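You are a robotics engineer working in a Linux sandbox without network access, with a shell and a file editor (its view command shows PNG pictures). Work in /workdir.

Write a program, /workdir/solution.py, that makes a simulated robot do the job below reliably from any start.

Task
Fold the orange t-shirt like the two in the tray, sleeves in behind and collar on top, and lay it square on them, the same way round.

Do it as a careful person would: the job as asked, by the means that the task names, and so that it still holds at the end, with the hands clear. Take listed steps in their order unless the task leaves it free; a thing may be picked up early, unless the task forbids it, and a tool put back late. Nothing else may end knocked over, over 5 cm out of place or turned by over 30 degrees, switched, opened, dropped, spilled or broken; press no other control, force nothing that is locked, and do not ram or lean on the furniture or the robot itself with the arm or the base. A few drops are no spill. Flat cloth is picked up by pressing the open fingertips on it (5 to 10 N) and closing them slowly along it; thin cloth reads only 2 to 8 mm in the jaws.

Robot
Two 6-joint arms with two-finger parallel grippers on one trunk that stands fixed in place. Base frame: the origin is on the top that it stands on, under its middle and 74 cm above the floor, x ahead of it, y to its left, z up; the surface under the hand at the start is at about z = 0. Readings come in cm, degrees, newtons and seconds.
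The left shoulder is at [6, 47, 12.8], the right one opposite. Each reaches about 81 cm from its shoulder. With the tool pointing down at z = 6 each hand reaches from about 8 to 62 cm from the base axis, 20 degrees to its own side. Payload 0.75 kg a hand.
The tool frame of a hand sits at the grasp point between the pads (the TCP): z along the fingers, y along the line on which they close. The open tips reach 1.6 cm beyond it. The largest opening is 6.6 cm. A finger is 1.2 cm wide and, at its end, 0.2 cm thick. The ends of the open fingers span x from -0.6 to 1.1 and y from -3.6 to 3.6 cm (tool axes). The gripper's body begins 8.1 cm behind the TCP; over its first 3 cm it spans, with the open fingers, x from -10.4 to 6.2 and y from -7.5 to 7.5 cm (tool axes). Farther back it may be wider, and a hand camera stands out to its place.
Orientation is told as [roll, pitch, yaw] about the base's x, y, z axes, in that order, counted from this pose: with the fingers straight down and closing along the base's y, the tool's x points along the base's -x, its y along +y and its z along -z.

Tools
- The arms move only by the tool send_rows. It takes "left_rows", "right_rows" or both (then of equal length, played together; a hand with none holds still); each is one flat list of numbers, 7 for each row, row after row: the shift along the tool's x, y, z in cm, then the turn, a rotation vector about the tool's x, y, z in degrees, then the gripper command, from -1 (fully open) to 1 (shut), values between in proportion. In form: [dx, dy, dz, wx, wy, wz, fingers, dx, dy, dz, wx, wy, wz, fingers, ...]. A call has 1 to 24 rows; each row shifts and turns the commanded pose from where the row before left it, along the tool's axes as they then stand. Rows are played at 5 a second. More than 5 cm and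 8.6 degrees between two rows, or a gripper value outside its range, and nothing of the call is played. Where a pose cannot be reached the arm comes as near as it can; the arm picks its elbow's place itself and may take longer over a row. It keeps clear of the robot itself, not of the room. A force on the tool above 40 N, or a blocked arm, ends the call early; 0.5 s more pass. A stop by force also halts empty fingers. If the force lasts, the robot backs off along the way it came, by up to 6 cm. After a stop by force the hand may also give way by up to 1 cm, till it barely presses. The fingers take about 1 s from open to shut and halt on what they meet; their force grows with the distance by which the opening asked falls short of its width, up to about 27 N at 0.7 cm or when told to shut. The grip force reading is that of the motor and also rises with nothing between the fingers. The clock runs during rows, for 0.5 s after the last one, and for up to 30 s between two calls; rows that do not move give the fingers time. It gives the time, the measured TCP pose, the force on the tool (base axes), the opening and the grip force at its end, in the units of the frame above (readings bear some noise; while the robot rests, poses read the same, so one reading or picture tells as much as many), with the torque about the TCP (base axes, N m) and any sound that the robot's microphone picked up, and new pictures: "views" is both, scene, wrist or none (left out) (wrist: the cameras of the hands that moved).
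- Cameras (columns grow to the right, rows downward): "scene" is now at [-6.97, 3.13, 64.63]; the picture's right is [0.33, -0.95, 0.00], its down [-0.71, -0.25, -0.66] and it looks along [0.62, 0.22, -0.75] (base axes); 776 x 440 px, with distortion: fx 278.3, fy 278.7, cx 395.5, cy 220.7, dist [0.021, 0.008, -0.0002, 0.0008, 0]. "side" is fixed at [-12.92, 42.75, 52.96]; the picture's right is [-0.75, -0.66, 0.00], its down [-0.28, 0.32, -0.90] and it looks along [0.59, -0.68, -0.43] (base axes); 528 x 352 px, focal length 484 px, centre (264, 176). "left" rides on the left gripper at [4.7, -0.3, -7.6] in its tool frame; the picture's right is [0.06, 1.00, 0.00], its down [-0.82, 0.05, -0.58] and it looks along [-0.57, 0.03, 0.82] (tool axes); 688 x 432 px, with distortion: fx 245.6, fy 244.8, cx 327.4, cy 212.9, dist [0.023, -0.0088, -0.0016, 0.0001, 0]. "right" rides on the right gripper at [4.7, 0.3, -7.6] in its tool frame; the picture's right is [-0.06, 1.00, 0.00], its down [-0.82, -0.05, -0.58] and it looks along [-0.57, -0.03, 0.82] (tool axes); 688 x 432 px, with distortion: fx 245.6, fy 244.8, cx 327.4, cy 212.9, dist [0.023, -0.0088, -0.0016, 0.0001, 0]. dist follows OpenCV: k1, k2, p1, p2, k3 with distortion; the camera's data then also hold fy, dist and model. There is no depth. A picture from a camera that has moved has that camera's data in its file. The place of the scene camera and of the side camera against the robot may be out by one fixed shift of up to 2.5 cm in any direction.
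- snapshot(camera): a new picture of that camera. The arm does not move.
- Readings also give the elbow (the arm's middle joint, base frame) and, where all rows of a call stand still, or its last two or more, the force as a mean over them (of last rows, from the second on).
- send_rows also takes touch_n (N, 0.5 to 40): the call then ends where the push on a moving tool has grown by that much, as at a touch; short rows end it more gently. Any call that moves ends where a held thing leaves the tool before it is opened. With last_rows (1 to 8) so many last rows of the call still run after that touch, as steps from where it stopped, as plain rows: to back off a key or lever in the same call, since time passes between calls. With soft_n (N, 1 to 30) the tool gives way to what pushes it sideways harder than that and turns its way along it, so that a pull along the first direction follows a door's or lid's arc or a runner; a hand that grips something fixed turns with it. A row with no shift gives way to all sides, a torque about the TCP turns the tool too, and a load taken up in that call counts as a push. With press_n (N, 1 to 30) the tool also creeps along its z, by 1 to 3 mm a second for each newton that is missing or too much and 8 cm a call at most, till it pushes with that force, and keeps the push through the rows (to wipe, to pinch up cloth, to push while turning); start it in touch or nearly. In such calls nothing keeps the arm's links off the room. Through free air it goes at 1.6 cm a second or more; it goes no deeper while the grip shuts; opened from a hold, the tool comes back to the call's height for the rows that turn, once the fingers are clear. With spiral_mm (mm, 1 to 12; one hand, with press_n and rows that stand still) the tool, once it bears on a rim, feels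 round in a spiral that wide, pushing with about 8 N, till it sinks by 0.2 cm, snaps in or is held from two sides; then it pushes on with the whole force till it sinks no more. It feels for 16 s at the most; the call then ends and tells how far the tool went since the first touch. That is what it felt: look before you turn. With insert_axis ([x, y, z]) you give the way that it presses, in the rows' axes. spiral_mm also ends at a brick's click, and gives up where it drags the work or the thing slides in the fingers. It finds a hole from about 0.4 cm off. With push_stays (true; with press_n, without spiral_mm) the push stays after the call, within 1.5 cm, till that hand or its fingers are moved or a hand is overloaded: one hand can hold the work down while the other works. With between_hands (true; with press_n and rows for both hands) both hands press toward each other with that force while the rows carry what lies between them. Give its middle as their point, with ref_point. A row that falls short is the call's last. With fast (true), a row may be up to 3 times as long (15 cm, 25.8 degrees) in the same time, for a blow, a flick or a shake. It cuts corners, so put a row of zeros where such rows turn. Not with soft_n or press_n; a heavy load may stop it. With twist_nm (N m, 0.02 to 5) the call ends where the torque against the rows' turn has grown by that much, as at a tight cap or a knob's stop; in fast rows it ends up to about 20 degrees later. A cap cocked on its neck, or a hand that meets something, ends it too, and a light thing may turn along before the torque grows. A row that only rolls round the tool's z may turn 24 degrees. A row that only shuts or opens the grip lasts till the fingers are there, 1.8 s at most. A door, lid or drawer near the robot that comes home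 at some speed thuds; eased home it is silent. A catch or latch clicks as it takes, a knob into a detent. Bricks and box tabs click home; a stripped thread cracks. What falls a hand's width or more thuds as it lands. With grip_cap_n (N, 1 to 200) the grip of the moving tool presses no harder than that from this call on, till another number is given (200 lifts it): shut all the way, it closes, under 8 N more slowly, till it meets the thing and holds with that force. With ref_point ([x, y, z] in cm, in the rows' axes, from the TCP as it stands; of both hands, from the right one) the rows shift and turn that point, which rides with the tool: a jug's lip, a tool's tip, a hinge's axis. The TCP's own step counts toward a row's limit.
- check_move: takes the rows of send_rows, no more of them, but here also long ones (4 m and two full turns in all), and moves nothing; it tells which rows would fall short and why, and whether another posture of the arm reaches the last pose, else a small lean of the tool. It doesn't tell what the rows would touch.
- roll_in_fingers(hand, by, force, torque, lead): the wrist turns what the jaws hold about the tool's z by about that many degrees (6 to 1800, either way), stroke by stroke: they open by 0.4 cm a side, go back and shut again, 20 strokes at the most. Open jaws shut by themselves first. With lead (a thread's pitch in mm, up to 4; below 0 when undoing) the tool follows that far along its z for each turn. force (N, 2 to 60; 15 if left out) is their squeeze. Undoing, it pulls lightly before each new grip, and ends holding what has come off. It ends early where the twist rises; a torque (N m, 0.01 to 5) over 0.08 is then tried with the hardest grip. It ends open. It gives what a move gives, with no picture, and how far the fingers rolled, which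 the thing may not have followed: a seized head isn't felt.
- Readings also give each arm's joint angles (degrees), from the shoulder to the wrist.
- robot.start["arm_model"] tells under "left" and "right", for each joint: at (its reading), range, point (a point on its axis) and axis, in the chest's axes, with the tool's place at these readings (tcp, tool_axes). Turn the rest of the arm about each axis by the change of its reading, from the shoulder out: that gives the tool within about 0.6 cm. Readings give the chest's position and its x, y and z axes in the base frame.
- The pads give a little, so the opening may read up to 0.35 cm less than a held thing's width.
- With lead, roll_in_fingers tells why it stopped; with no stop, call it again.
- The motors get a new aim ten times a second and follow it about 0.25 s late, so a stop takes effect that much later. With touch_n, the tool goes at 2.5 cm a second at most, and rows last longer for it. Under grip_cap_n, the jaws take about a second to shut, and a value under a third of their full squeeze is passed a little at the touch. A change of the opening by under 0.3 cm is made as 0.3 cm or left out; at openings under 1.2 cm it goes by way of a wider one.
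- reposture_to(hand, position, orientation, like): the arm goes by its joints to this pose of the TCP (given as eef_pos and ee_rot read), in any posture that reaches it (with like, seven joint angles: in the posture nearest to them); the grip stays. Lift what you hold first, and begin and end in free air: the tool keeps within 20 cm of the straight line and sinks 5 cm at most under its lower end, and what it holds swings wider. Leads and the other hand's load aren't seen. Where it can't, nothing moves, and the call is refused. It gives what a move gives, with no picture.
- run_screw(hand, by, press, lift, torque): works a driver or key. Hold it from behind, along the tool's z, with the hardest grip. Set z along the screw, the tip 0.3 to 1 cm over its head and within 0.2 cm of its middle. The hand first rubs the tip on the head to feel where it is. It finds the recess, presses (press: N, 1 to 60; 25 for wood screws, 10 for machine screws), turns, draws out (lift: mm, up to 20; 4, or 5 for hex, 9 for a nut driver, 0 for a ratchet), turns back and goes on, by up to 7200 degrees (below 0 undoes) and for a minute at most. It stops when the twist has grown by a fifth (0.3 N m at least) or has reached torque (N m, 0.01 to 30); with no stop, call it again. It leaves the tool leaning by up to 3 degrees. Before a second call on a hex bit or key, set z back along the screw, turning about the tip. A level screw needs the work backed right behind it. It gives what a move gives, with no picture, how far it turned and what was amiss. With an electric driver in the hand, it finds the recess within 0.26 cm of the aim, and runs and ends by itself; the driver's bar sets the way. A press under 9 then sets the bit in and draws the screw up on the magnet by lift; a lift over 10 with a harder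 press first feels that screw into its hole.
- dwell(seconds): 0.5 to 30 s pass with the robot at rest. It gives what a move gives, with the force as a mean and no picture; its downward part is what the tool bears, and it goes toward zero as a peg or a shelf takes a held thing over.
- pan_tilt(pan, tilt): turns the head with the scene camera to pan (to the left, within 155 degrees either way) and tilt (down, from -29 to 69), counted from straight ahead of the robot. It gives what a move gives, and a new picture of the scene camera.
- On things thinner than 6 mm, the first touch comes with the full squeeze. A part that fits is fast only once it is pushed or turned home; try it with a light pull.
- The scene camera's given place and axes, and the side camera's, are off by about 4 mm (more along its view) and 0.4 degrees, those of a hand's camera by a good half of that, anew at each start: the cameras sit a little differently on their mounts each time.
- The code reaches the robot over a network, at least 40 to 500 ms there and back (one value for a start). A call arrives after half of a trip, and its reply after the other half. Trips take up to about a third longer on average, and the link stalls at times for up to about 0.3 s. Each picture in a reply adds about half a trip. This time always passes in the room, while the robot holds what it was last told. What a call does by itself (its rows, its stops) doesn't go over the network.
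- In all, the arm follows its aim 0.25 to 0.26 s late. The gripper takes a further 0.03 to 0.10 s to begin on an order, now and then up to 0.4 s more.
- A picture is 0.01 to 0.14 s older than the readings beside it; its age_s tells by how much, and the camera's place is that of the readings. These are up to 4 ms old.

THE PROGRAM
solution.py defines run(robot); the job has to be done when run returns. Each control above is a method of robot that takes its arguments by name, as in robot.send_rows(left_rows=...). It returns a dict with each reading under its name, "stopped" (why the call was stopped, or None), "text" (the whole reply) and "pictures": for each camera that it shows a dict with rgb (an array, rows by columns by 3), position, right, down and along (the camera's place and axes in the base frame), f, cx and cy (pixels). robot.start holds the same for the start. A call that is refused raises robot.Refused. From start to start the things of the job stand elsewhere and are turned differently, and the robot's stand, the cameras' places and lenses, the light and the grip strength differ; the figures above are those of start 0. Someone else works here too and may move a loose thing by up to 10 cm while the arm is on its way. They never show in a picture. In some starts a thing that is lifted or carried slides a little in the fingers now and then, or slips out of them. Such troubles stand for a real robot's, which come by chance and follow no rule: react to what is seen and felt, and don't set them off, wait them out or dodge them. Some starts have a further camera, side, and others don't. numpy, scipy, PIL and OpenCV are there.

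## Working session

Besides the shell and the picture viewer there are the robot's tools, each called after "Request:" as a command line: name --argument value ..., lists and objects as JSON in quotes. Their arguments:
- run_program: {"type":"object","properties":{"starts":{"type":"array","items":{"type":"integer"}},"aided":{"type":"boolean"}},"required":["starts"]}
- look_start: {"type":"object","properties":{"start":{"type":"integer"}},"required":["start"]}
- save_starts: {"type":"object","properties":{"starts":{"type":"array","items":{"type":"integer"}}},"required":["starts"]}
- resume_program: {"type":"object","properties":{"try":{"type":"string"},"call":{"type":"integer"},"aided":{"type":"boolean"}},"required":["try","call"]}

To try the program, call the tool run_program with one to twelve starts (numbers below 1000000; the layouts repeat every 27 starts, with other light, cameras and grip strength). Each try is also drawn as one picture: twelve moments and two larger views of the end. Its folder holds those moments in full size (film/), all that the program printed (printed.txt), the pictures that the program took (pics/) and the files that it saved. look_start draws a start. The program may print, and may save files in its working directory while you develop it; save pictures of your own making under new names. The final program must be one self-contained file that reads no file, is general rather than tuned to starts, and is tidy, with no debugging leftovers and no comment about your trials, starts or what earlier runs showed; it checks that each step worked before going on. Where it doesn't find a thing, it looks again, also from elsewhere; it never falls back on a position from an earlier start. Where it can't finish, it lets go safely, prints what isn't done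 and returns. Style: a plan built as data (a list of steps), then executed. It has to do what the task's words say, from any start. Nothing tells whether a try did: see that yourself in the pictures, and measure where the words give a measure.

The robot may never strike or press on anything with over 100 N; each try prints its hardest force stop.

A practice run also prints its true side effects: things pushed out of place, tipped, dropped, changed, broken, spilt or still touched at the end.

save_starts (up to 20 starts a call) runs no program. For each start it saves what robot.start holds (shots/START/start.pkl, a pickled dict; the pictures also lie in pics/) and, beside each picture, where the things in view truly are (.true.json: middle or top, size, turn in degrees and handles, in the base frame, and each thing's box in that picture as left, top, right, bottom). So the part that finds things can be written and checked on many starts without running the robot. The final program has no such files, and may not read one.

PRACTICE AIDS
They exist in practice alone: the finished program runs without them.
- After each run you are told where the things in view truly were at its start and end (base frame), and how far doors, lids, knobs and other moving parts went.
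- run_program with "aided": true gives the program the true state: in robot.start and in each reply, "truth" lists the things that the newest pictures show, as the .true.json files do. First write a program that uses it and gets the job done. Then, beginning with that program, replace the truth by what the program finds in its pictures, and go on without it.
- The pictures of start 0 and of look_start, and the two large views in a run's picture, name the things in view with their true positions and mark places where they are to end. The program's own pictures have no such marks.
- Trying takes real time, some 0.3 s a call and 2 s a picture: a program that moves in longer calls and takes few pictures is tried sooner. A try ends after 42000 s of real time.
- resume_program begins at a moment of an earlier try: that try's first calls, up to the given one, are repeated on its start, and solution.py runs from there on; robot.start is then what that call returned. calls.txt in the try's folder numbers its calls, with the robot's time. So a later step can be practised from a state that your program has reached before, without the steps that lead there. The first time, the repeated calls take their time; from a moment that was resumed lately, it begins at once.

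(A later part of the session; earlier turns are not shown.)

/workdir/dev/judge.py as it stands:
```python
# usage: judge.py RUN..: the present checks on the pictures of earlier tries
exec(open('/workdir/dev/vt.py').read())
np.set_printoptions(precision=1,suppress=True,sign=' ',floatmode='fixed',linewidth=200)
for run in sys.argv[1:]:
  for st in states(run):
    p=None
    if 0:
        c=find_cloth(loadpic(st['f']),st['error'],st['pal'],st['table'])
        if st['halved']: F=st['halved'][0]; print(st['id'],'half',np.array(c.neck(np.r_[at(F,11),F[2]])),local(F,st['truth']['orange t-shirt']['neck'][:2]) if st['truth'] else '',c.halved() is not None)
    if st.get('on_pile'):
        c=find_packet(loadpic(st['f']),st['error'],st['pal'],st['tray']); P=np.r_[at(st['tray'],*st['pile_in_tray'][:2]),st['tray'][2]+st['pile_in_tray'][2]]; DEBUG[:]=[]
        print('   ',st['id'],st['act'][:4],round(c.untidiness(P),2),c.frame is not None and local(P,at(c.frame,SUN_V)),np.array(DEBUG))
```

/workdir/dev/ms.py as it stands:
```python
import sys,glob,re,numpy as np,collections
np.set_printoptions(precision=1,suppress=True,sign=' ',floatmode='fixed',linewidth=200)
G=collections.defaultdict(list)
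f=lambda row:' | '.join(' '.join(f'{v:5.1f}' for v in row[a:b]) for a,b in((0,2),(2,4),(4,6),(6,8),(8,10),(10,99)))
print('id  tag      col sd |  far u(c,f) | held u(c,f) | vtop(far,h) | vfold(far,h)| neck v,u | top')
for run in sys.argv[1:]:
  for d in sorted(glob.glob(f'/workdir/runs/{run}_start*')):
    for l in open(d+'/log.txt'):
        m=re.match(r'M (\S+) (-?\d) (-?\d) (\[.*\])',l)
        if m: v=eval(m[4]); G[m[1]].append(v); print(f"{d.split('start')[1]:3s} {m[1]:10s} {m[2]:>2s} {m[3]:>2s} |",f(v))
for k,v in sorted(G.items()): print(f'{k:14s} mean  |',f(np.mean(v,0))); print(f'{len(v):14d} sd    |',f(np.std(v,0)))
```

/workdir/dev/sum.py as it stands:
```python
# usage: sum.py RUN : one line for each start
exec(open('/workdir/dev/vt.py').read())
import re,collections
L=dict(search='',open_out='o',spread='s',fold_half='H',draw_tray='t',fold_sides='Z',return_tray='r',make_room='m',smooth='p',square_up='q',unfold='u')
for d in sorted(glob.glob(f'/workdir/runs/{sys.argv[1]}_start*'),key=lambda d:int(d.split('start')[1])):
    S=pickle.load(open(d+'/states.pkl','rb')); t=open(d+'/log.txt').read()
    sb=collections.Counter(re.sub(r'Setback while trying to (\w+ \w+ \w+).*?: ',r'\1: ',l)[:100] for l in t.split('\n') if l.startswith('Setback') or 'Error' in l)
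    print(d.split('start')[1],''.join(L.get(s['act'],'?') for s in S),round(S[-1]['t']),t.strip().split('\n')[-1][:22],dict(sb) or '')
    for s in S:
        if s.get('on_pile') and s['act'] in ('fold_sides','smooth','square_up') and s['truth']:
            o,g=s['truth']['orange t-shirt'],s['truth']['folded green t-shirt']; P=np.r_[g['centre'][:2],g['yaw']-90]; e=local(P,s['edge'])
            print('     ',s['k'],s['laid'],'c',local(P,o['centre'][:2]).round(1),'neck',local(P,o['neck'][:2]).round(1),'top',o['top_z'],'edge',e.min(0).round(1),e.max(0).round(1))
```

Request:
run_program --starts '[165,192,161,188,148,175,141,143,144,145,146,147]' --aided true

```text
start 165: the program ran to its end; ended at 284 s after 113 calls; force stops 1, the hardest at 40 N; side effects: none; picture: runs/043_start165/film.png
truly, at the start (base frame, cm): orange t-shirt middle [7.7, -22.7, 3.4], its own corners (two of the hem, then the upper outer ends) [[11.5, -19.4, 0.1], [8.3, -25.2, 0.1], [6.1, -32.0, 0.1], [7.5, -14.8, 0.1]], the middle of its top edge [7.4, -26.0, 6.2], 18% lying open
truly, at the end (base frame, cm): orange t-shirt middle [27.9, 10.0, 5.6], its own corners (two of the hem, then the upper outer ends) [[20.8, 15.5, 5.5], [25.2, 19.9, 4.7], [22.7, 12.1, 4.6], [30.4, 13.6, 5.5]], the middle of its top edge [20.3, 18.2, 4.6], 30% lying open; folded green t-shirt middle [27.4, 9.6, 3.5], turned 39.0 degrees; folded blue t-shirt middle [26.7, 10.3, 1.4], turned 37.0 degrees

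start 192: the program ran to its end; ended at 289 s after 104 calls; force stops 0; side effects: none; picture: runs/043_start192/film.png
truly, at the start (base frame, cm): orange t-shirt middle [7.7, -22.7, 3.4], its own corners (two of the hem, then the upper outer ends) [[11.5, -19.4, 0.1], [8.3, -25.2, 0.1], [6.1, -32.0, 0.1], [7.5, -14.8, 0.1]], the middle of its top edge [7.4, -26.0, 6.2], 18% lying open; folded green t-shirt middle [27.9, 8.6, 3.5], turned 34.0 degrees; folded blue t-shirt middle [27.0, 9.1, 1.4], turned 31.0 degrees
truly, at the end (base frame, cm): orange t-shirt middle [28.9, 7.8, 5.6], its own corners (two of the hem, then the upper outer ends) [[23.0, 10.4, 5.8], [26.1, 15.4, 4.7], [24.4, 8.8, 4.7], [30.1, 10.8, 5.9]], the middle of its top edge [21.8, 17.1, 4.7], 31% lying open; folded green t-shirt middle [28.0, 8.2, 3.5], turned 35.0 degrees

start 161: the program ran to its end; ended at 501 s after 201 calls; force stops 0; side effects: none; picture: runs/043_start161/film.png
truly, at the start (base frame, cm): orange t-shirt middle [15.1, 15.2, 3.4], its own corners (two of the hem, then the upper outer ends) [[11.4, 11.8, 0.1], [14.5, 17.7, 0.1], [16.5, 24.5, 0.1], [15.4, 7.2, 0.1]], the middle of its top edge [15.4, 18.5, 6.2], 18% lying open; folded green t-shirt middle [8.0, -23.8, 3.5], turned -92.0 degrees; folded blue t-shirt middle [9.0, -23.4, 1.4], turned -94.0 degrees; ironing tray middle [7.3, -23.3, 0.7], turned -93.0 degrees
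truly, at the end (base frame, cm): orange t-shirt middle [6.6, -24.8, 5.5], its own corners (two of the hem, then the upper outer ends) [[12.5, -24.0, 4.7], [13.0, -31.7, 6.2], [9.2, -22.2, 5.5], [8.8, -27.9, 4.7]], the middle of its top edge [19.0, -24.8, 4.8], 32% lying open; folded green t-shirt middle [8.9, -24.8, 3.5], turned -94.0 degrees; folded blue t-shirt middle [9.9, -24.6, 1.4], turned -96.0 degrees; ironing tray middle [8.6, -24.3, 0.7], turned -95.0 degrees

start 188: the program ran to its end; ended at 233 s after 91 calls; force stops 0; side effects: none; picture: runs/043_start188/film.png
truly, at the start (base frame, cm): orange t-shirt middle [15.1, 15.2, 3.4], its own corners (two of the hem, then the upper outer ends) [[11.4, 11.8, 0.1], [14.5, 17.7, 0.1], [16.5, 24.5, 0.1], [15.4, 7.2, 0.1]], the middle of its top edge [15.4, 18.5, 6.2], 18% lying open; folded green t-shirt middle [8.0, -23.8, 3.5], turned -92.0 degrees; folded blue t-shirt middle [9.0, -23.4, 1.4], turned -94.0 degrees; ironing tray middle [7.3, -23.3, 0.7], turned -93.0 degrees
truly, at the end (base frame, cm): orange t-shirt middle [6.1, -24.6, 5.6], its own corners (two of the hem, then the upper outer ends) [[14.6, -19.0, 5.0], [13.3, -23.6, 4.7], [6.3, -24.4, 4.6], [9.5, -27.4, 5.5]], the middle of its top edge [18.7, -24.0, 4.7], 30% lying open; folded green t-shirt middle [8.8, -24.2, 3.5], turned -87.0 degrees; folded blue t-shirt middle [10.0, -23.4, 1.4], turned -89.0 degrees; ironing tray middle [8.9, -24.9, 0.7], turned -94.0 degrees

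start 148: the program ran to its end; ended at 514 s after 179 calls; force stops 0; side effects: none; picture: runs/043_start148/film.png
truly, at the start (base frame, cm): orange t-shirt middle [37.4, -10.7, 3.4], its own corners (two of the hem, then the upper outer ends) [[33.8, -7.2, 0.1], [39.9, -9.9, 0.1], [46.8, -11.6, 0.1], [29.5, -11.4, 0.1]], the middle of its top edge [40.7, -10.8, 6.2], 18% lying open; folded green t-shirt middle [13.1, 22.6, 3.5], turned 136.0 degrees; folded blue t-shirt middle [12.7, 21.5, 1.4], turned 134.0 degrees; ironing tray middle [14.0, 22.7, 0.7], turned 135.0 degrees
truly, at the end (base frame, cm): orange t-shirt middle [15.6, 23.9, 5.7], its own corners (two of the hem, then the upper outer ends) [[11.5, 14.7, 4.7], [10.7, 19.2, 4.8], [15.2, 21.2, 4.7], [10.4, 24.2, 5.5]], the middle of its top edge [6.7, 15.9, 4.7], 29% lying open; folded green t-shirt middle [14.3, 22.0, 3.5], turned 136.0 degrees; folded blue t-shirt middle [13.9, 20.9, 1.4], turned 134.0 degrees; ironing tray middle [15.1, 22.0, 0.7], turned 135.0 degrees

start 175: the program ran to its end; ended at 628 s after 218 calls; force stops 0; side effects: none; picture: runs/043_start175/film.png
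truly, at the start (base frame, cm): orange t-shirt middle [37.4, -10.7, 3.4], its own corners (two of the hem, then the upper outer ends) [[33.8, -7.2, 0.1], [39.9, -9.9, 0.1], [46.8, -11.6, 0.1], [29.5, -11.4, 0.1]], the middle of its top edge [40.7, -10.8, 6.2], 18% lying open; folded green t-shirt middle [13.1, 22.6, 3.5], turned 136.0 degrees; folded blue t-shirt middle [12.7, 21.5, 1.4], turned 134.0 degrees; ironing tray middle [14.0, 22.7, 0.7], turned 135.0 degrees
truly, at the end (base frame, cm): orange t-shirt middle [33.2, -8.0, 1.0], its own corners (two of the hem, then the upper outer ends) [[51.8, -24.9, 0.2], [53.2, 5.6, 1.1], [18.5, 7.3, 2.2], [17.8, -24.1, 0.1]], the middle of its top edge [32.7, -7.0, 1.3], 66% lying open; folded green t-shirt middle [11.2, 23.0, 3.5], turned 128.0 degrees; folded blue t-shirt middle [10.4, 22.5, 1.4], turned 126.0 degrees; ironing tray middle [12.3, 23.0, 0.7], turned 130.0 degrees

start 141: the program ran to its end; ended at 339 s after 120 calls; force stops 0; side effects: none; picture: runs/043_start141/film.png
truly, at the start (base frame, cm): orange t-shirt middle [27.5, 0.1, 3.4], its own corners (two of the hem, then the upper outer ends) [[29.6, 4.7, 0.1], [29.1, -1.9, 0.1], [29.9, -9.0, 0.1], [24.2, 7.3, 0.1]], the middle of its top edge [28.6, -3.0, 6.2], 18% lying open; folded green t-shirt middle [36.1, 35.9, 3.5], turned 83.0 degrees; folded blue t-shirt middle [35.2, 36.0, 1.4], turned 81.0 degrees; ironing tray middle [36.8, 35.3, 0.7], turned 82.0 degrees
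truly, at the end (base frame, cm): orange t-shirt middle [37.2, 34.7, 5.7], its own corners (two of the hem, then the upper outer ends) [[33.3, 36.8, 4.7], [30.2, 38.5, 5.4], [33.4, 31.1, 5.8], [39.0, 36.9, 5.2]], the middle of its top edge [25.1, 33.7, 4.7], 29% lying open; folded green t-shirt middle [36.4, 34.9, 3.5], turned 87.0 degrees; folded blue t-shirt middle [35.3, 35.2, 1.4], turned 84.0 degrees; ironing tray middle [37.0, 34.3, 0.7], turned 86.0 degrees

start 143: the program ran to its end; ended at 339 s after 123 calls; force stops 0; side effects: none; picture: runs/043_start143/film.png
truly, at the start (base frame, cm): orange t-shirt middle [26.8, -15.5, 3.4], its own corners (two of the hem, then the upper outer ends) [[28.5, -10.7, 0.1], [28.6, -17.4, 0.1], [30.0, -24.4, 0.1], [22.8, -8.6, 0.1]], the middle of its top edge [28.2, -18.5, 6.2], 18% lying open; folded green t-shirt middle [35.6, 29.0, 3.5], turned 108.0 degrees; folded blue t-shirt middle [34.8, 28.3, 1.4], turned 106.0 degrees; ironing tray middle [36.4, 28.8, 0.7], turned 107.0 degrees
truly, at the end (base frame, cm): orange t-shirt middle [35.5, 30.2, 5.8], its own corners (two of the hem, then the upper outer ends) [[30.7, 30.8, 4.7], [27.7, 34.2, 6.1], [35.7, 26.0, 6.1], [31.4, 32.9, 4.7]], the middle of its top edge [24.3, 26.9, 4.7], 28% lying open; folded green t-shirt middle [35.4, 29.7, 3.5], turned 108.0 degrees; folded blue t-shirt middle [34.5, 28.9, 1.4], turned 105.0 degrees; ironing tray middle [36.2, 29.5, 0.7], turned 106.0 degrees

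start 144: the program ran to its end; ended at 202 s after 74 calls; force stops 0; side effects: none; picture: runs/043_start144/film.png
truly, at the start (base frame, cm): orange t-shirt middle [39.3, -2.4, 3.4], its own corners (two of the hem, then the upper outer ends) [[41.2, 2.3, 0.1], [41.0, -4.3, 0.1], [42.1, -11.4, 0.1], [35.7, 4.7, 0.1]], the middle of its top edge [40.5, -5.5, 6.2], 18% lying open; folded green t-shirt middle [34.8, 41.9, 3.5], turned 78.0 degrees; folded blue t-shirt middle [33.8, 41.8, 1.4], turned 75.0 degrees; ironing tray middle [35.3, 41.3, 0.7], turned 77.0 degrees
truly, at the end (base frame, cm): orange t-shirt middle [35.9, 42.2, 5.7], its own corners (two of the hem, then the upper outer ends) [[26.5, 42.4, 5.6], [29.7, 48.2, 4.8], [34.7, 38.1, 5.4], [33.2, 46.1, 5.7]], the middle of its top edge [25.0, 45.9, 4.8], 30% lying open; folded green t-shirt middle [34.5, 42.3, 3.5], turned 77.0 degrees; folded blue t-shirt middle [33.6, 42.1, 1.4], turned 74.0 degrees; ironing tray middle [35.0, 41.7, 0.7], turned 75.0 degrees

start 145: the program ran to its end; ended at 235 s after 87 calls; force stops 1, the hardest at 46 N; side effects: none; picture: runs/043_start145/film.png
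truly, at the start (base frame, cm): orange t-shirt middle [28.3, -14.4, 3.4], its own corners (two of the hem, then the upper outer ends) [[31.8, -10.8, 0.1], [29.1, -16.9, 0.1], [27.5, -23.8, 0.1], [27.5, -6.5, 0.1]], the middle of its top edge [28.2, -17.7, 6.2], 18% lying open; folded green t-shirt middle [31.0, 26.4, 3.5], turned 76.0 degrees; folded blue t-shirt middle [30.0, 26.4, 1.4], turned 73.0 degrees; ironing tray middle [31.5, 25.8, 0.7], turned 74.0 degrees
truly, at the end (base frame, cm): orange t-shirt middle [32.5, 26.8, 5.7], its own corners (two of the hem, then the upper outer ends) [[23.7, 25.9, 5.4], [24.7, 29.5, 4.7], [30.4, 25.3, 5.1], [31.4, 31.4, 5.5]], the middle of its top edge [21.6, 30.1, 4.9], 29% lying open; folded green t-shirt middle [31.0, 27.0, 3.5], turned 73.0 degrees; folded blue t-shirt middle [30.1, 26.8, 1.4], turned 70.0 degrees; ironing tray middle [31.4, 26.4, 0.7], turned 72.0 degrees

start 146: the program ran to its end; ended at 203 s after 76 calls; force stops 0; side effects: none; picture: runs/043_start146/film.png
truly, at the start (base frame, cm): orange t-shirt middle [36.3, 11.9, 3.4], its own corners (two of the hem, then the upper outer ends) [[39.7, 15.7, 0.1], [37.3, 9.5, 0.1], [36.1, 2.5, 0.1], [35.1, 19.7, 0.1]], the middle of its top edge [36.5, 8.6, 6.2], 18% lying open; folded green t-shirt middle [34.4, 44.5, 3.5], turned 102.0 degrees; folded blue t-shirt middle [33.3, 43.6, 1.4], turned 99.0 degrees; ironing tray middle [35.2, 44.2, 0.7], turned 101.0 degrees
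truly, at the end (base frame, cm): orange t-shirt middle [34.6, 43.1, 5.7], its own corners (two of the hem, then the upper outer ends) [[27.2, 38.9, 4.9], [25.5, 43.3, 4.7], [30.6, 39.5, 4.6], [32.7, 45.1, 5.8]], the middle of its top edge [24.2, 40.1, 4.7], 29% lying open; folded green t-shirt middle [34.7, 43.1, 3.5], turned 105.0 degrees; folded blue t-shirt middle [33.7, 41.9, 1.4], turned 102.0 degrees; ironing tray middle [35.5, 42.9, 0.7], turned 104.0 degrees

start 147: the program ran to its end; ended at 191 s after 71 calls; force stops 0; side effects: none; picture: runs/043_start147/film.png
truly, at the start (base frame, cm): orange t-shirt middle [37.8, -5.2, 3.4], its own corners (two of the hem, then the upper outer ends) [[41.3, -1.5, 0.1], [38.7, -7.7, 0.1], [37.2, -14.6, 0.1], [36.9, 2.7, 0.1]], the middle of its top edge [37.9, -8.5, 6.2], 18% lying open; folded green t-shirt middle [30.9, 37.5, 3.5], turned 89.0 degrees; folded blue t-shirt middle [29.9, 37.6, 1.4], turned 87.0 degrees; ironing tray middle [31.6, 37.0, 0.7], turned 88.0 degrees
truly, at the end (base frame, cm): orange t-shirt middle [32.5, 37.6, 5.7], its own corners (two of the hem, then the upper outer ends) [[23.8, 33.4, 4.7], [23.5, 39.6, 4.7], [30.8, 37.9, 4.7], [33.0, 40.5, 6.2]], the middle of its top edge [21.5, 37.1, 4.8], 28% lying open; folded green t-shirt middle [32.9, 37.1, 3.5], turned 86.0 degrees; folded blue t-shirt middle [31.9, 37.4, 1.4], turned 83.0 degrees; ironing tray middle [33.6, 36.6, 0.7], turned 85.0 degrees
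```

```bash
cd /workdir; python3 dev/sum.py 043; python3 dev/ms.py 043; python3 dev/judge.py 043; python3 dev/packets.py 043
```

```text
141 ossHooosHtZr 339 The shirt lies folded  {'fold its lower: a hand has no hold on the shirt': 1}
      113 True c [ 0.9 -0.1] neck [-11.1  -1.8] top 8.4 edge [-12.6  -9.9] [12.  10.4]
143 ossosHosHtZr 339 The shirt lies folded  {'spread the shirt: a hand has no hold on the shirt': 1}
      116 True c [0.2 0.5] neck [-11.4   0.5] top 8.2 edge [-13.2  -9.8] [11.5 10.3]
144 osHtZr 202 The shirt lies folded  
      66 True c [1.4 0.3] neck [-10.    1.4] top 7.4 edge [-11.9 -10.8] [12.5 10.9]
145 ossosHtZr 235 The shirt lies folded  {'spread the shirt: stopped in row 1 (left hand): the force on the tool passed its limit at 46 N (the ': 1}
      80 True c [1.4 0.2] neck [-10.    0.2] top 7.5 edge [-11.7 -10.1] [11.9 10.5]
146 ossHtZr 203 The shirt lies folded  
      67 True c [-0.   0.1] neck [-10.9  -0.3] top 7.6 edge [-12.7 -10.4] [11.7 10.3]
147 osHtZr 191 The shirt lies folded  {'put the tray: a hand fell short of its place': 1}
      61 True c [-0.5  0.4] neck [-11.4  -0.7] top 8.4 edge [-12.5 -10.4] [10.4 10.4]
148 ooooHtZmooosHtZr 514 The shirt lies folded  {'open the shirt: a hand has no hold on the shirt': 2}
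      84 False c [1.4 0.5] neck [-11.3   1.4] top 7.8 edge [-12.2  -9.5] [14.3 10.3]
      171 True c [2.3 0.4] neck [-9.7  1.2] top 7.8 edge [-10.6 -10.1] [13.8 10.1]
161 oossHtZmoosoosHtZr 500 The shirt lies folded  {'draw the tray: a hand fell short of its place': 1}
      88 False c [0.7 0.6] neck [-12.    1.8] top 8.4 edge [-12.9  -9.1] [12.9 10.3]
      191 True c [2.3 0.1] neck [-10.1  -0.6] top 7.7 edge [-11.7 -10.4] [14.5 11.7]
165 moooosHtZr 284 The shirt lies folded  {'open the shirt: a hand has no hold on the shirt': 1, 'open the shirt: stopped in row 14 (left hand): the force on the tool passed its limit at 40 N (the r': 1}
      105 True c [0.  0.7] neck [-11.1  -0. ] top 7.3 edge [-12.7  -9.3] [11.3 11.2]
175 ooossHossossossoossoso 628 TIME UP {'open the shirt: the shirt seems to have been moved': 1}
188 oossHtZr 232 The shirt lies folded  {'draw the tray: a hand fell short of its place': 1}
      77 True c [2.6 0.2] neck [-9.9  0.2] top 7.3 edge [-11.4 -10. ] [13.3 10.5]
192 moosHtZrr 289 The shirt lies folded  
      88 True c [0.8 0.4] neck [-10.8  -0.1] top 7.6 edge [-12.4 -10.2] [12.1 10.6]
id  tag      col sd |  far u(c,f) | held u(c,f) | vtop(far,h) | vfold(far,h)| neck v,u | top
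141 fin        -1  1 |  -7.2  -9.2 |   8.2   9.6 | -11.2 -11.7 |  11.3   9.8 | -11.1  -1.8 |   8.4
143 fin        -1  1 |  -9.2  -8.2 |   9.2   9.4 |  -9.2 -11.0 |   9.1  10.0 | -11.4   0.5 |   8.2
144 fin         1  1 | -10.2 -10.4 |   8.5   9.9 |  -8.5  -9.6 |  11.4  10.3 | -10.0  -1.4 |   7.4
145 fin         1  1 |  -8.7  -8.8 |   9.6   9.3 |  -9.7  -8.0 |  11.3  11.1 | -10.0  -0.2 |   7.5
146 fin        -1 -1 |  -9.2  -7.7 |   9.2   8.5 | -11.0  -9.6 |   9.7  10.7 | -10.9   0.3 |   7.6
147 fin        -1 -1 |  -9.6  -7.4 |   8.4   8.7 | -10.5 -11.4 |   8.9  10.0 | -11.4   0.7 |   8.4
148 fin        -1 -1 |  -9.0  -7.4 |   8.6   7.2 | -11.1  -9.5 |  12.1  11.7 | -11.3  -1.4 |   7.8
148 fin        -1 -1 | -10.2  -7.5 |   8.7   8.7 |  -8.9  -8.6 |  13.4  11.0 |  -9.7  -1.2 |   7.8
161 fin         1  1 |  -7.0  -8.1 |   8.1   7.7 | -12.6 -10.8 |  10.7   9.6 | -12.0  -1.8 |   8.4
161 fin        -1  1 | -10.2  -9.4 |   9.2   9.3 |  -8.1  -9.1 |  13.0  11.4 | -10.1  -0.6 |   7.7
165 fin        -1 -1 | -10.6  -8.8 |   9.0   8.6 | -10.9  -9.9 |   9.8  10.3 | -11.1   0.0 |   7.3
188 fin         1  1 |  -7.9 -10.2 |  10.2   7.4 |  -9.2  -7.3 |  12.3  13.1 |  -9.9  -0.2 |   7.3
192 fin        -1 -1 | -10.1  -8.4 |   9.8   8.6 | -10.3  -9.2 |  11.1  11.1 | -10.8   0.1 |   7.6
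fin            mean  |  -9.2  -8.6 |   9.0   8.7 | -10.1  -9.7 |  11.1  10.8 | -10.7  -0.5 |   7.8
            13 sd    |   1.1   1.0 |   0.6   0.8 |   1.2   1.3 |   1.4   0.9 |   0.7   0.8 |   0.4
    141:113 fold 0.68 [ 2.4  0.5] [ 0.5 -0.1 -0.4  1.2  0.5  0.3  0.4  0.4  0.4  0.7  0.7]
    141:120 retu 0.67 [ 2.7  2.5] [ 0.9 -0.2 -0.2  0.9  0.4  0.3  0.4  0.3  0.4  0.0  0.7]
    143:116 fold 0.69 [ 1.2 -0.1] [ 0.4 -0.1 -1.5  1.3  0.6  0.1  0.1  0.7  0.5  0.5  0.3]
    143:123 retu 0.8 [ 2.3  1.8] [ 0.4 -0.4 -0.8  0.9  0.5  0.0  0.4  0.8  0.6  0.3  0.3]
    144:66 fold 0.7 [ 0.8  0.8] [ 0.9  0.7  0.1  0.5  0.3  0.6  0.4  0.7  0.3  0.7  0.4]
    144:74 retu 0.77 [ 2.2  1.1] [ 1.0  0.9 -0.6  0.9  0.5  0.8  0.5  0.4  0.3  0.5  0.4]
    145:80 fold 0.39 [ 2.0  1.2] [ 0.7  0.1 -0.0  0.3  0.3  0.3  0.3  0.4  0.4  0.3  0.2]
    145:87 retu 0.35 [ 3.2  1.0] [ 0.5  0.1 -0.3  0.1  0.3  0.2  0.2  0.3  0.2  0.0  0.3]
    146:67 fold 0.47 [ 2.8 -0.3] [ 0.4  0.6 -0.4  0.6  0.2  0.4  0.3  0.2  0.5  0.1  0.4]
    146:76 retu 0.46 [ 3.5  1.3] [ 0.9 -0.0  0.2  0.4  0.3  0.3  0.4  0.4  0.3  0.0  0.5]
    147:61 fold 0.75 [ 3.0 -0.9] [ 0.6  0.2 -1.6  1.3  0.7  0.3  0.3  0.3  0.7  0.7  0.6]
    147:71 retu 0.74 [ 2.7  0.7] [ 1.7  0.1 -1.5  1.4  0.7  0.7  0.3  0.6  0.5  0.6  0.4]
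    148:84 fold 1.08 [ 3.2  0.3] [ 0.4 -0.3  1.9  0.8  0.7  1.1  0.6  0.5  0.6  0.7  0.7]
    148:92 make 1.19 [ 3.1 -1.7] [-0.1  0.9  2.0  1.0  0.8  1.2  0.6  0.6  0.8  0.5  0.8]
    148:171 fold 0.57 [ 1.7 -1.0] [ 0.4  0.1  1.4  0.0  0.5  0.5  0.5  0.2  0.3  0.6  0.2]
    148:179 retu 0.66 [ 3.7  0.7] [ 0.7 -0.6  1.4 -0.1  0.5  0.5  0.6  0.7  0.5  0.6  0.3]
    161:88 fold 0.95 [ 0.8  2.6] [ 0.6 -0.8  0.6  1.8  0.7  1.0  0.7  0.4  0.9  0.8  0.3]
    161:96 make 1.02 [-0.7  2.9] [ 0.7 -0.6  0.6  1.7  0.7  0.9  0.6  0.5  0.8  1.0  0.2]
    161:191 fold 0.87 [ 1.7 -0.3] [ 1.3  0.9  1.6  0.6  0.6  0.9  0.4  0.3  0.3  0.2  0.3]
    161:201 retu 0.77 [ 2.4  0.6] [ 1.1  0.9  1.4  0.3  0.6  0.8  0.5  0.2  0.2  0.1  0.3]
    165:105 fold 0.53 [ 2.0  0.3] [ 1.2 -0.4 -1.3  1.1  0.5  0.3  0.4  0.3  0.3  0.0  0.3]
    165:113 retu 0.82 [ 1.6  1.3] [ 2.1 -0.6 -1.1  1.2  0.8  0.6  0.5  0.2  0.3  0.1  0.3]
    188:77 fold 0.6 [ 3.5  1.6] [ 0.1  0.3  1.3  0.2  0.5  0.6  0.2  0.1  0.6  0.5  0.4]
    188:91 retu 0.65 [ 3.3  1.2] [ 0.1  0.4  1.6 -0.0  0.6  0.6  0.4  0.2  0.6  0.3  0.4]
    192:88 fold 0.61 [ 2.6  0.0] [ 0.6  0.5 -0.4  0.6  0.3  0.4  0.1  0.6  0.2  0.0  0.3]
    192:96 retu 0.69 [ 2.3  1.0] [ 1.5  0.2  0.1  0.7  0.6  0.7  0.3  0.2  0.4  0.0  0.4]
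    192:104 retu 0.77 [ 2.3  1.3] [ 1.7  0.2  0.1  0.8  0.7  0.8  0.3  0.1  0.4  0.1  0.4]
27
```

View /workdir/tmp/m.png

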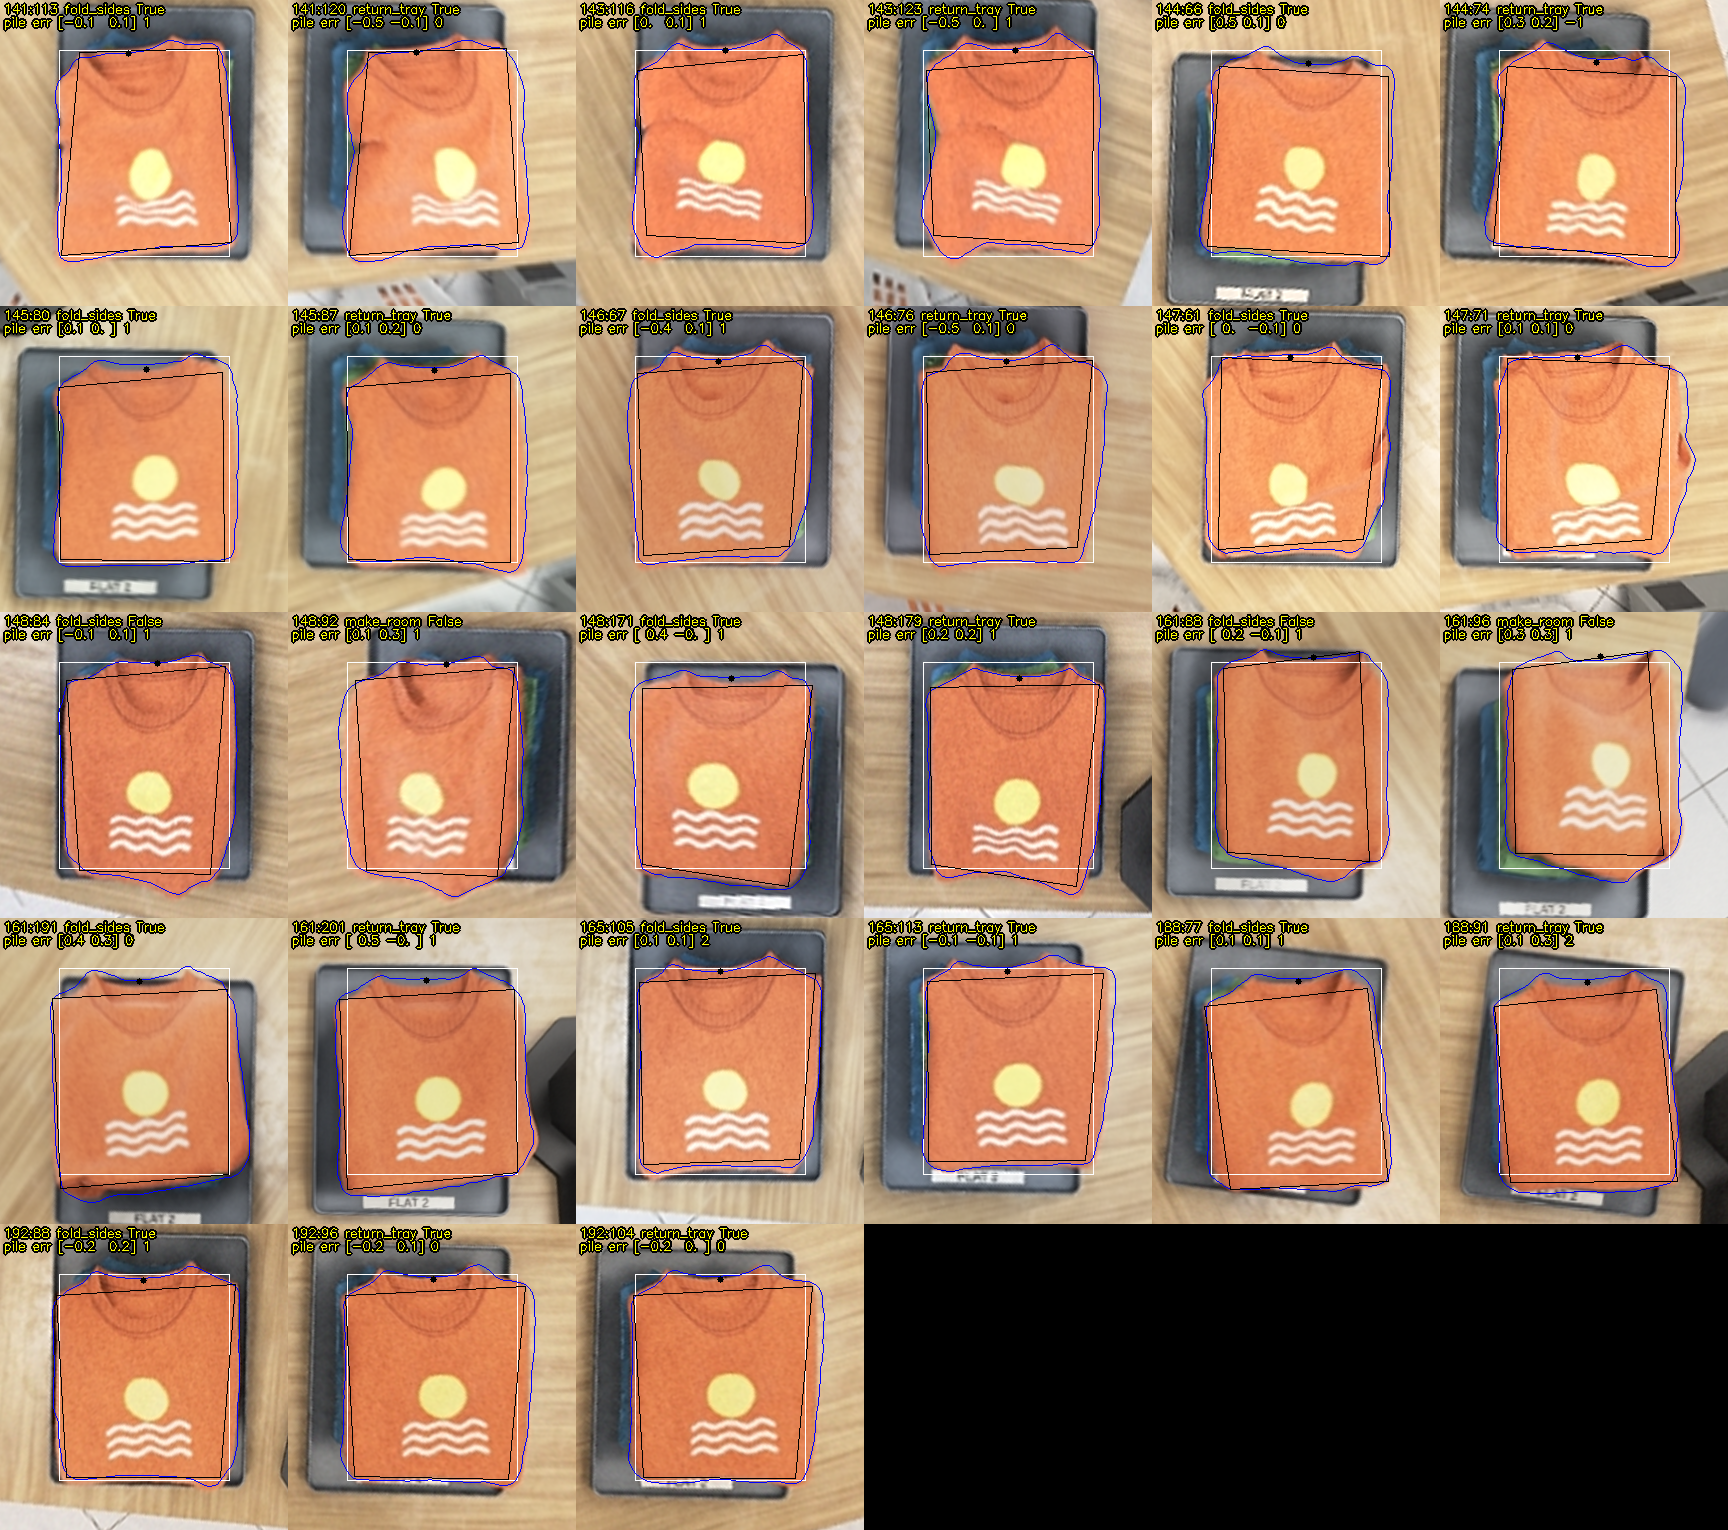

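```bash
cd /workdir; for s in 141 143 144 145 146 147 148 161 165 188 192; do echo "== $s"; grep -E "^LAY|^M fin|halved 2" runs/043_start$s/log.txt | sed -E 's/.*(halved [0-9.]+).*/\1/' | uniq; done; grep -E "area|Setback" runs/043_start175/log.txt | sed -E 's/hem .*flat/flat/' | cut -c1-170; python3 dev/story.py 043 175 --ppc 3 --cols 7 --box=-8,66,-44,42
```

```text
== 141
halved 23.7
LAY 1 -1 [0.0, 0.0, 0.0] [0.8, -1.1, 1.2]
LAY 1 -1 [-0.9, 5.1, -0.7] [-1.0, -0.5, -0.3]
LAY 1 -1 [0.3, 7.2, -0.6] [-0.0, -0.2, 0.4]
M fin -1 1 [-7.2, -9.2, 8.2, 9.6, -11.2, -11.7, 11.3, 9.8, -11.1, -1.8, 8.4]
== 143
halved 24.0
LAY 1 -1 [0.0, 0.0, 0.0] [0.7, -0.7, 0.3]
LAY 1 -1 [-0.8, 3.0, -0.2] [-1.0, -0.4, -0.2]
LAY 1 -1 [0.3, 4.8, -0.1] [0.1, 0.3, -0.0]
M fin -1 1 [-9.2, -8.2, 9.2, 9.4, -9.2, -11.0, 9.1, 10.0, -11.4, 0.5, 8.2]
== 144
halved 23.6
LAY 1 1 [0.0, 0.0, 0.0] [0.6, 0.1, 0.0]
LAY 1 1 [-0.7, -0.3, -0.0] [-0.4, -0.2, 1.2]
LAY 1 1 [-0.2, 0.6, -0.8] [-0.1, -0.1, 1.2]
LAY 1 1 [-0.2, 1.1, -1.5] [0.5, -0.3, 0.6]
M fin 1 1 [-10.2, -10.4, 8.5, 9.9, -8.5, -9.6, 11.4, 10.3, -10.0, -1.4, 7.4]
== 145
halved 22.7
LAY 1 1 [0.0, 0.0, 0.0] [-1.9, -1.1, -0.6]
LAY 1 1 [2.1, 5.1, 0.4] [0.1, -0.4, 0.0]
M fin 1 1 [-8.7, -8.8, 9.6, 9.3, -9.7, -8.0, 11.3, 11.1, -10.0, -0.2, 7.5]
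== 146
halved 22.5
LAY -1 -1 [0.0, 0.0, 0.0] [-0.6, -0.4, -0.2]
LAY -1 -1 [0.6, 2.0, 0.1] [-0.3, -0.4, -0.2]
M fin -1 -1 [-9.2, -7.7, 9.2, 8.5, -11.0, -9.6, 9.7, 10.7, -10.9, 0.3, 7.6]
== 147
halved 22.1
LAY -1 -1 [0.0, 0.0, 0.0] [-1.6, -0.2, 1.4]
LAY -1 -1 [1.8, 0.7, -0.8] [-1.1, -0.7, 0.1]
LAY -1 -1 [3.0, 3.9, -0.9] [-0.1, -0.4, -0.4]
M fin -1 -1 [-9.6, -7.4, 8.4, 8.7, -10.5, -11.4, 8.9, 10.0, -11.4, 0.7, 8.4]
== 148
halved 24.3
halved 24.2
LAY -1 -1 [0.0, 0.0, 0.0] [-0.2, -0.8, 0.5]
LAY -1 -1 [0.2, 3.5, -0.3] [0.2, -0.8, -0.1]
LAY -1 -1 [-0.1, 6.9, -0.3] [-0.1, -0.2, -0.1]
M fin -1 -1 [-9.0, -7.4, 8.6, 7.2, -11.1, -9.5, 12.1, 11.7, -11.3, -1.4, 7.8]
halved 23.5
halved 23.4
LAY -1 -1 [0.0, 0.0, 0.0] [-1.0, -0.2, -1.0]
LAY -1 -1 [1.1, 1.1, 0.6] [0.5, -0.0, 0.4]
M fin -1 -1 [-10.2, -7.5, 8.7, 8.7, -8.9, -8.6, 13.4, 11.0, -9.7, -1.2, 7.8]
== 161
halved 23.0
halved 23.1
LAY 1 1 [0.0, 0.0, 0.0] [-2.4, 0.7, 2.4]
LAY 1 1 [2.6, -3.2, -1.4] [0.9, -0.1, 0.3]
LAY 1 1 [1.6, -3.0, -1.6] [0.6, -0.1, -0.1]
M fin 1 1 [-7.0, -8.1, 8.1, 7.7, -12.6, -10.8, 10.7, 9.6, -12.0, -1.8, 8.4]
halved 23.0
LAY 1 -1 [0.0, 0.0, 0.0] [-1.5, -1.1, -0.1]
LAY 1 -1 [1.6, 4.9, 0.1] [0.3, -0.8, 0.7]
LAY 1 -1 [1.3, 8.6, -0.4] [0.4, -0.4, 0.2]
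M fin -1 1 [-10.2, -9.4, 9.2, 9.3, -8.1, -9.1, 13.0, 11.4, -10.1, -0.6, 7.7]
== 165
halved 22.8
halved 22.6
LAY -1 -1 [0.0, 0.0, 0.0] [-0.6, -0.2, 0.2]
LAY -1 -1 [0.7, 0.7, -0.1] [0.9, -0.3, -0.7]
LAY -1 -1 [-0.3, 2.2, 0.3] [0.5, -0.5, -0.4]
M fin -1 -1 [-10.6, -8.8, 9.0, 8.6, -10.9, -9.9, 9.8, 10.3, -11.1, 0.0, 7.3]
== 188
halved 23.1
LAY 1 1 [0.0, 0.0, 0.0] [-1.9, 0.2, 0.2]
LAY 1 1 [2.1, -1.1, -0.1] [0.6, 0.2, -0.2]
M fin 1 1 [-7.9, -10.2, 10.2, 7.4, -9.2, -7.3, 12.3, 13.1, -9.9, -0.2, 7.3]
== 192
halved 22.6
LAY -1 -1 [0.0, 0.0, 0.0] [-1.4, -0.2, -0.2]
LAY -1 -1 [1.6, 0.8, 0.1] [0.7, -0.3, -0.2]
LAY -1 -1 [0.9, 2.2, 0.2] [0.7, -0.1, -0.3]
M fin -1 -1 [-10.1, -8.4, 9.8, 8.6, -10.3, -9.2, 11.1, 11.1, -10.8, 0.1, 7.6]
   area 239 frame None flat None halved None tray [13.9, 22.9, 44.5] laid False flaws 
   area 417 frame None flat None halved None tray [13.8, 22.8, 44.7] laid False flaws 
   area 1189 frame None flat None halved None tray [13.8, 22.9, 44.5] laid False flaws 
   area 1324 frame None flat None halved None tray [13.8, 22.9, 44.6] laid False flaws 
   area 1308 frame [13.9, -9.3, 0.3] flat None halved None tray [13.8, 22.9, 44.6] laid False flaws [3.0, -2.8, 0.0, -0.9, -0.3, 1.3]
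   area 1303 frame [13.4, -8.5, -2.1] flat [13.4, -8.2, -3.4] halved None tray [13.8, 22.9, 44.6] laid False flaws [0.5, -2.2, 0.8, -0.8, 1.1, 1.1]
   area 621 frame [22.8, -30.3, 63.7] flat None halved None tray [13.8, 22.9, 44.6] laid False flaws [31.5, -34.0, 0.0, 10.8, 0.1, 0.8]
   area 710 frame None flat None halved None tray [13.8, 22.9, 44.6] laid False flaws 
   area 1323 frame None flat None halved None tray [13.8, 22.9, 44.6] laid False flaws 
   area 1154 frame None flat None halved None tray [13.8, 22.9, 44.4] laid False flaws 
   area 1204 frame None flat None halved None tray [13.8, 22.9, 44.6] laid False flaws 
   area 1118 frame [18.2, -5.0, -7.3] flat None halved None tray [13.8, 22.9, 44.6] laid False flaws [1.8, -3.2, 1.3, 2.4, 1.6, 1.8]
   area 1127 frame [16.6, 1.6, 341.1] flat None halved None tray [13.8, 22.9, 44.6] laid False flaws [1.0, -2.8, 1.3, 1.8, 1.1, 1.8]
   area 920 frame None flat None halved None tray [12.2, 23.2, 39.6] laid False flaws 
   area 1211 frame None flat None halved None tray [12.2, 23.2, 39.5] laid False flaws 
   area 1264 frame [16.6, -27.7, 39.0] flat None halved None tray [12.2, 23.2, 39.5] laid False flaws [2.2, -2.2, 1.0, 0.0, 2.3, 0.4]
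   area 1097 frame None flat None halved None tray [12.2, 23.2, 39.5] laid False flaws 
Setback while trying to open the shirt out until its hem shows: the shirt seems to have been moved
   area 1098 frame None flat None halved None tray [12.2, 23.2, 39.5] laid False flaws 
   area 1090 frame None flat None halved None tray [12.2, 23.2, 39.5] laid False flaws 
   area 1316 frame None flat None halved None tray [12.2, 23.2, 39.5] laid False flaws 
   area 1309 frame None flat None halved None tray [12.2, 23.2, 39.6] laid False flaws 
   area 1114 frame None flat None halved None tray [12.2, 23.2, 39.5] laid False flaws 
   area 928 frame None flat None halved None tray [12.2, 23.2, 39.5] laid False flaws 
22
```

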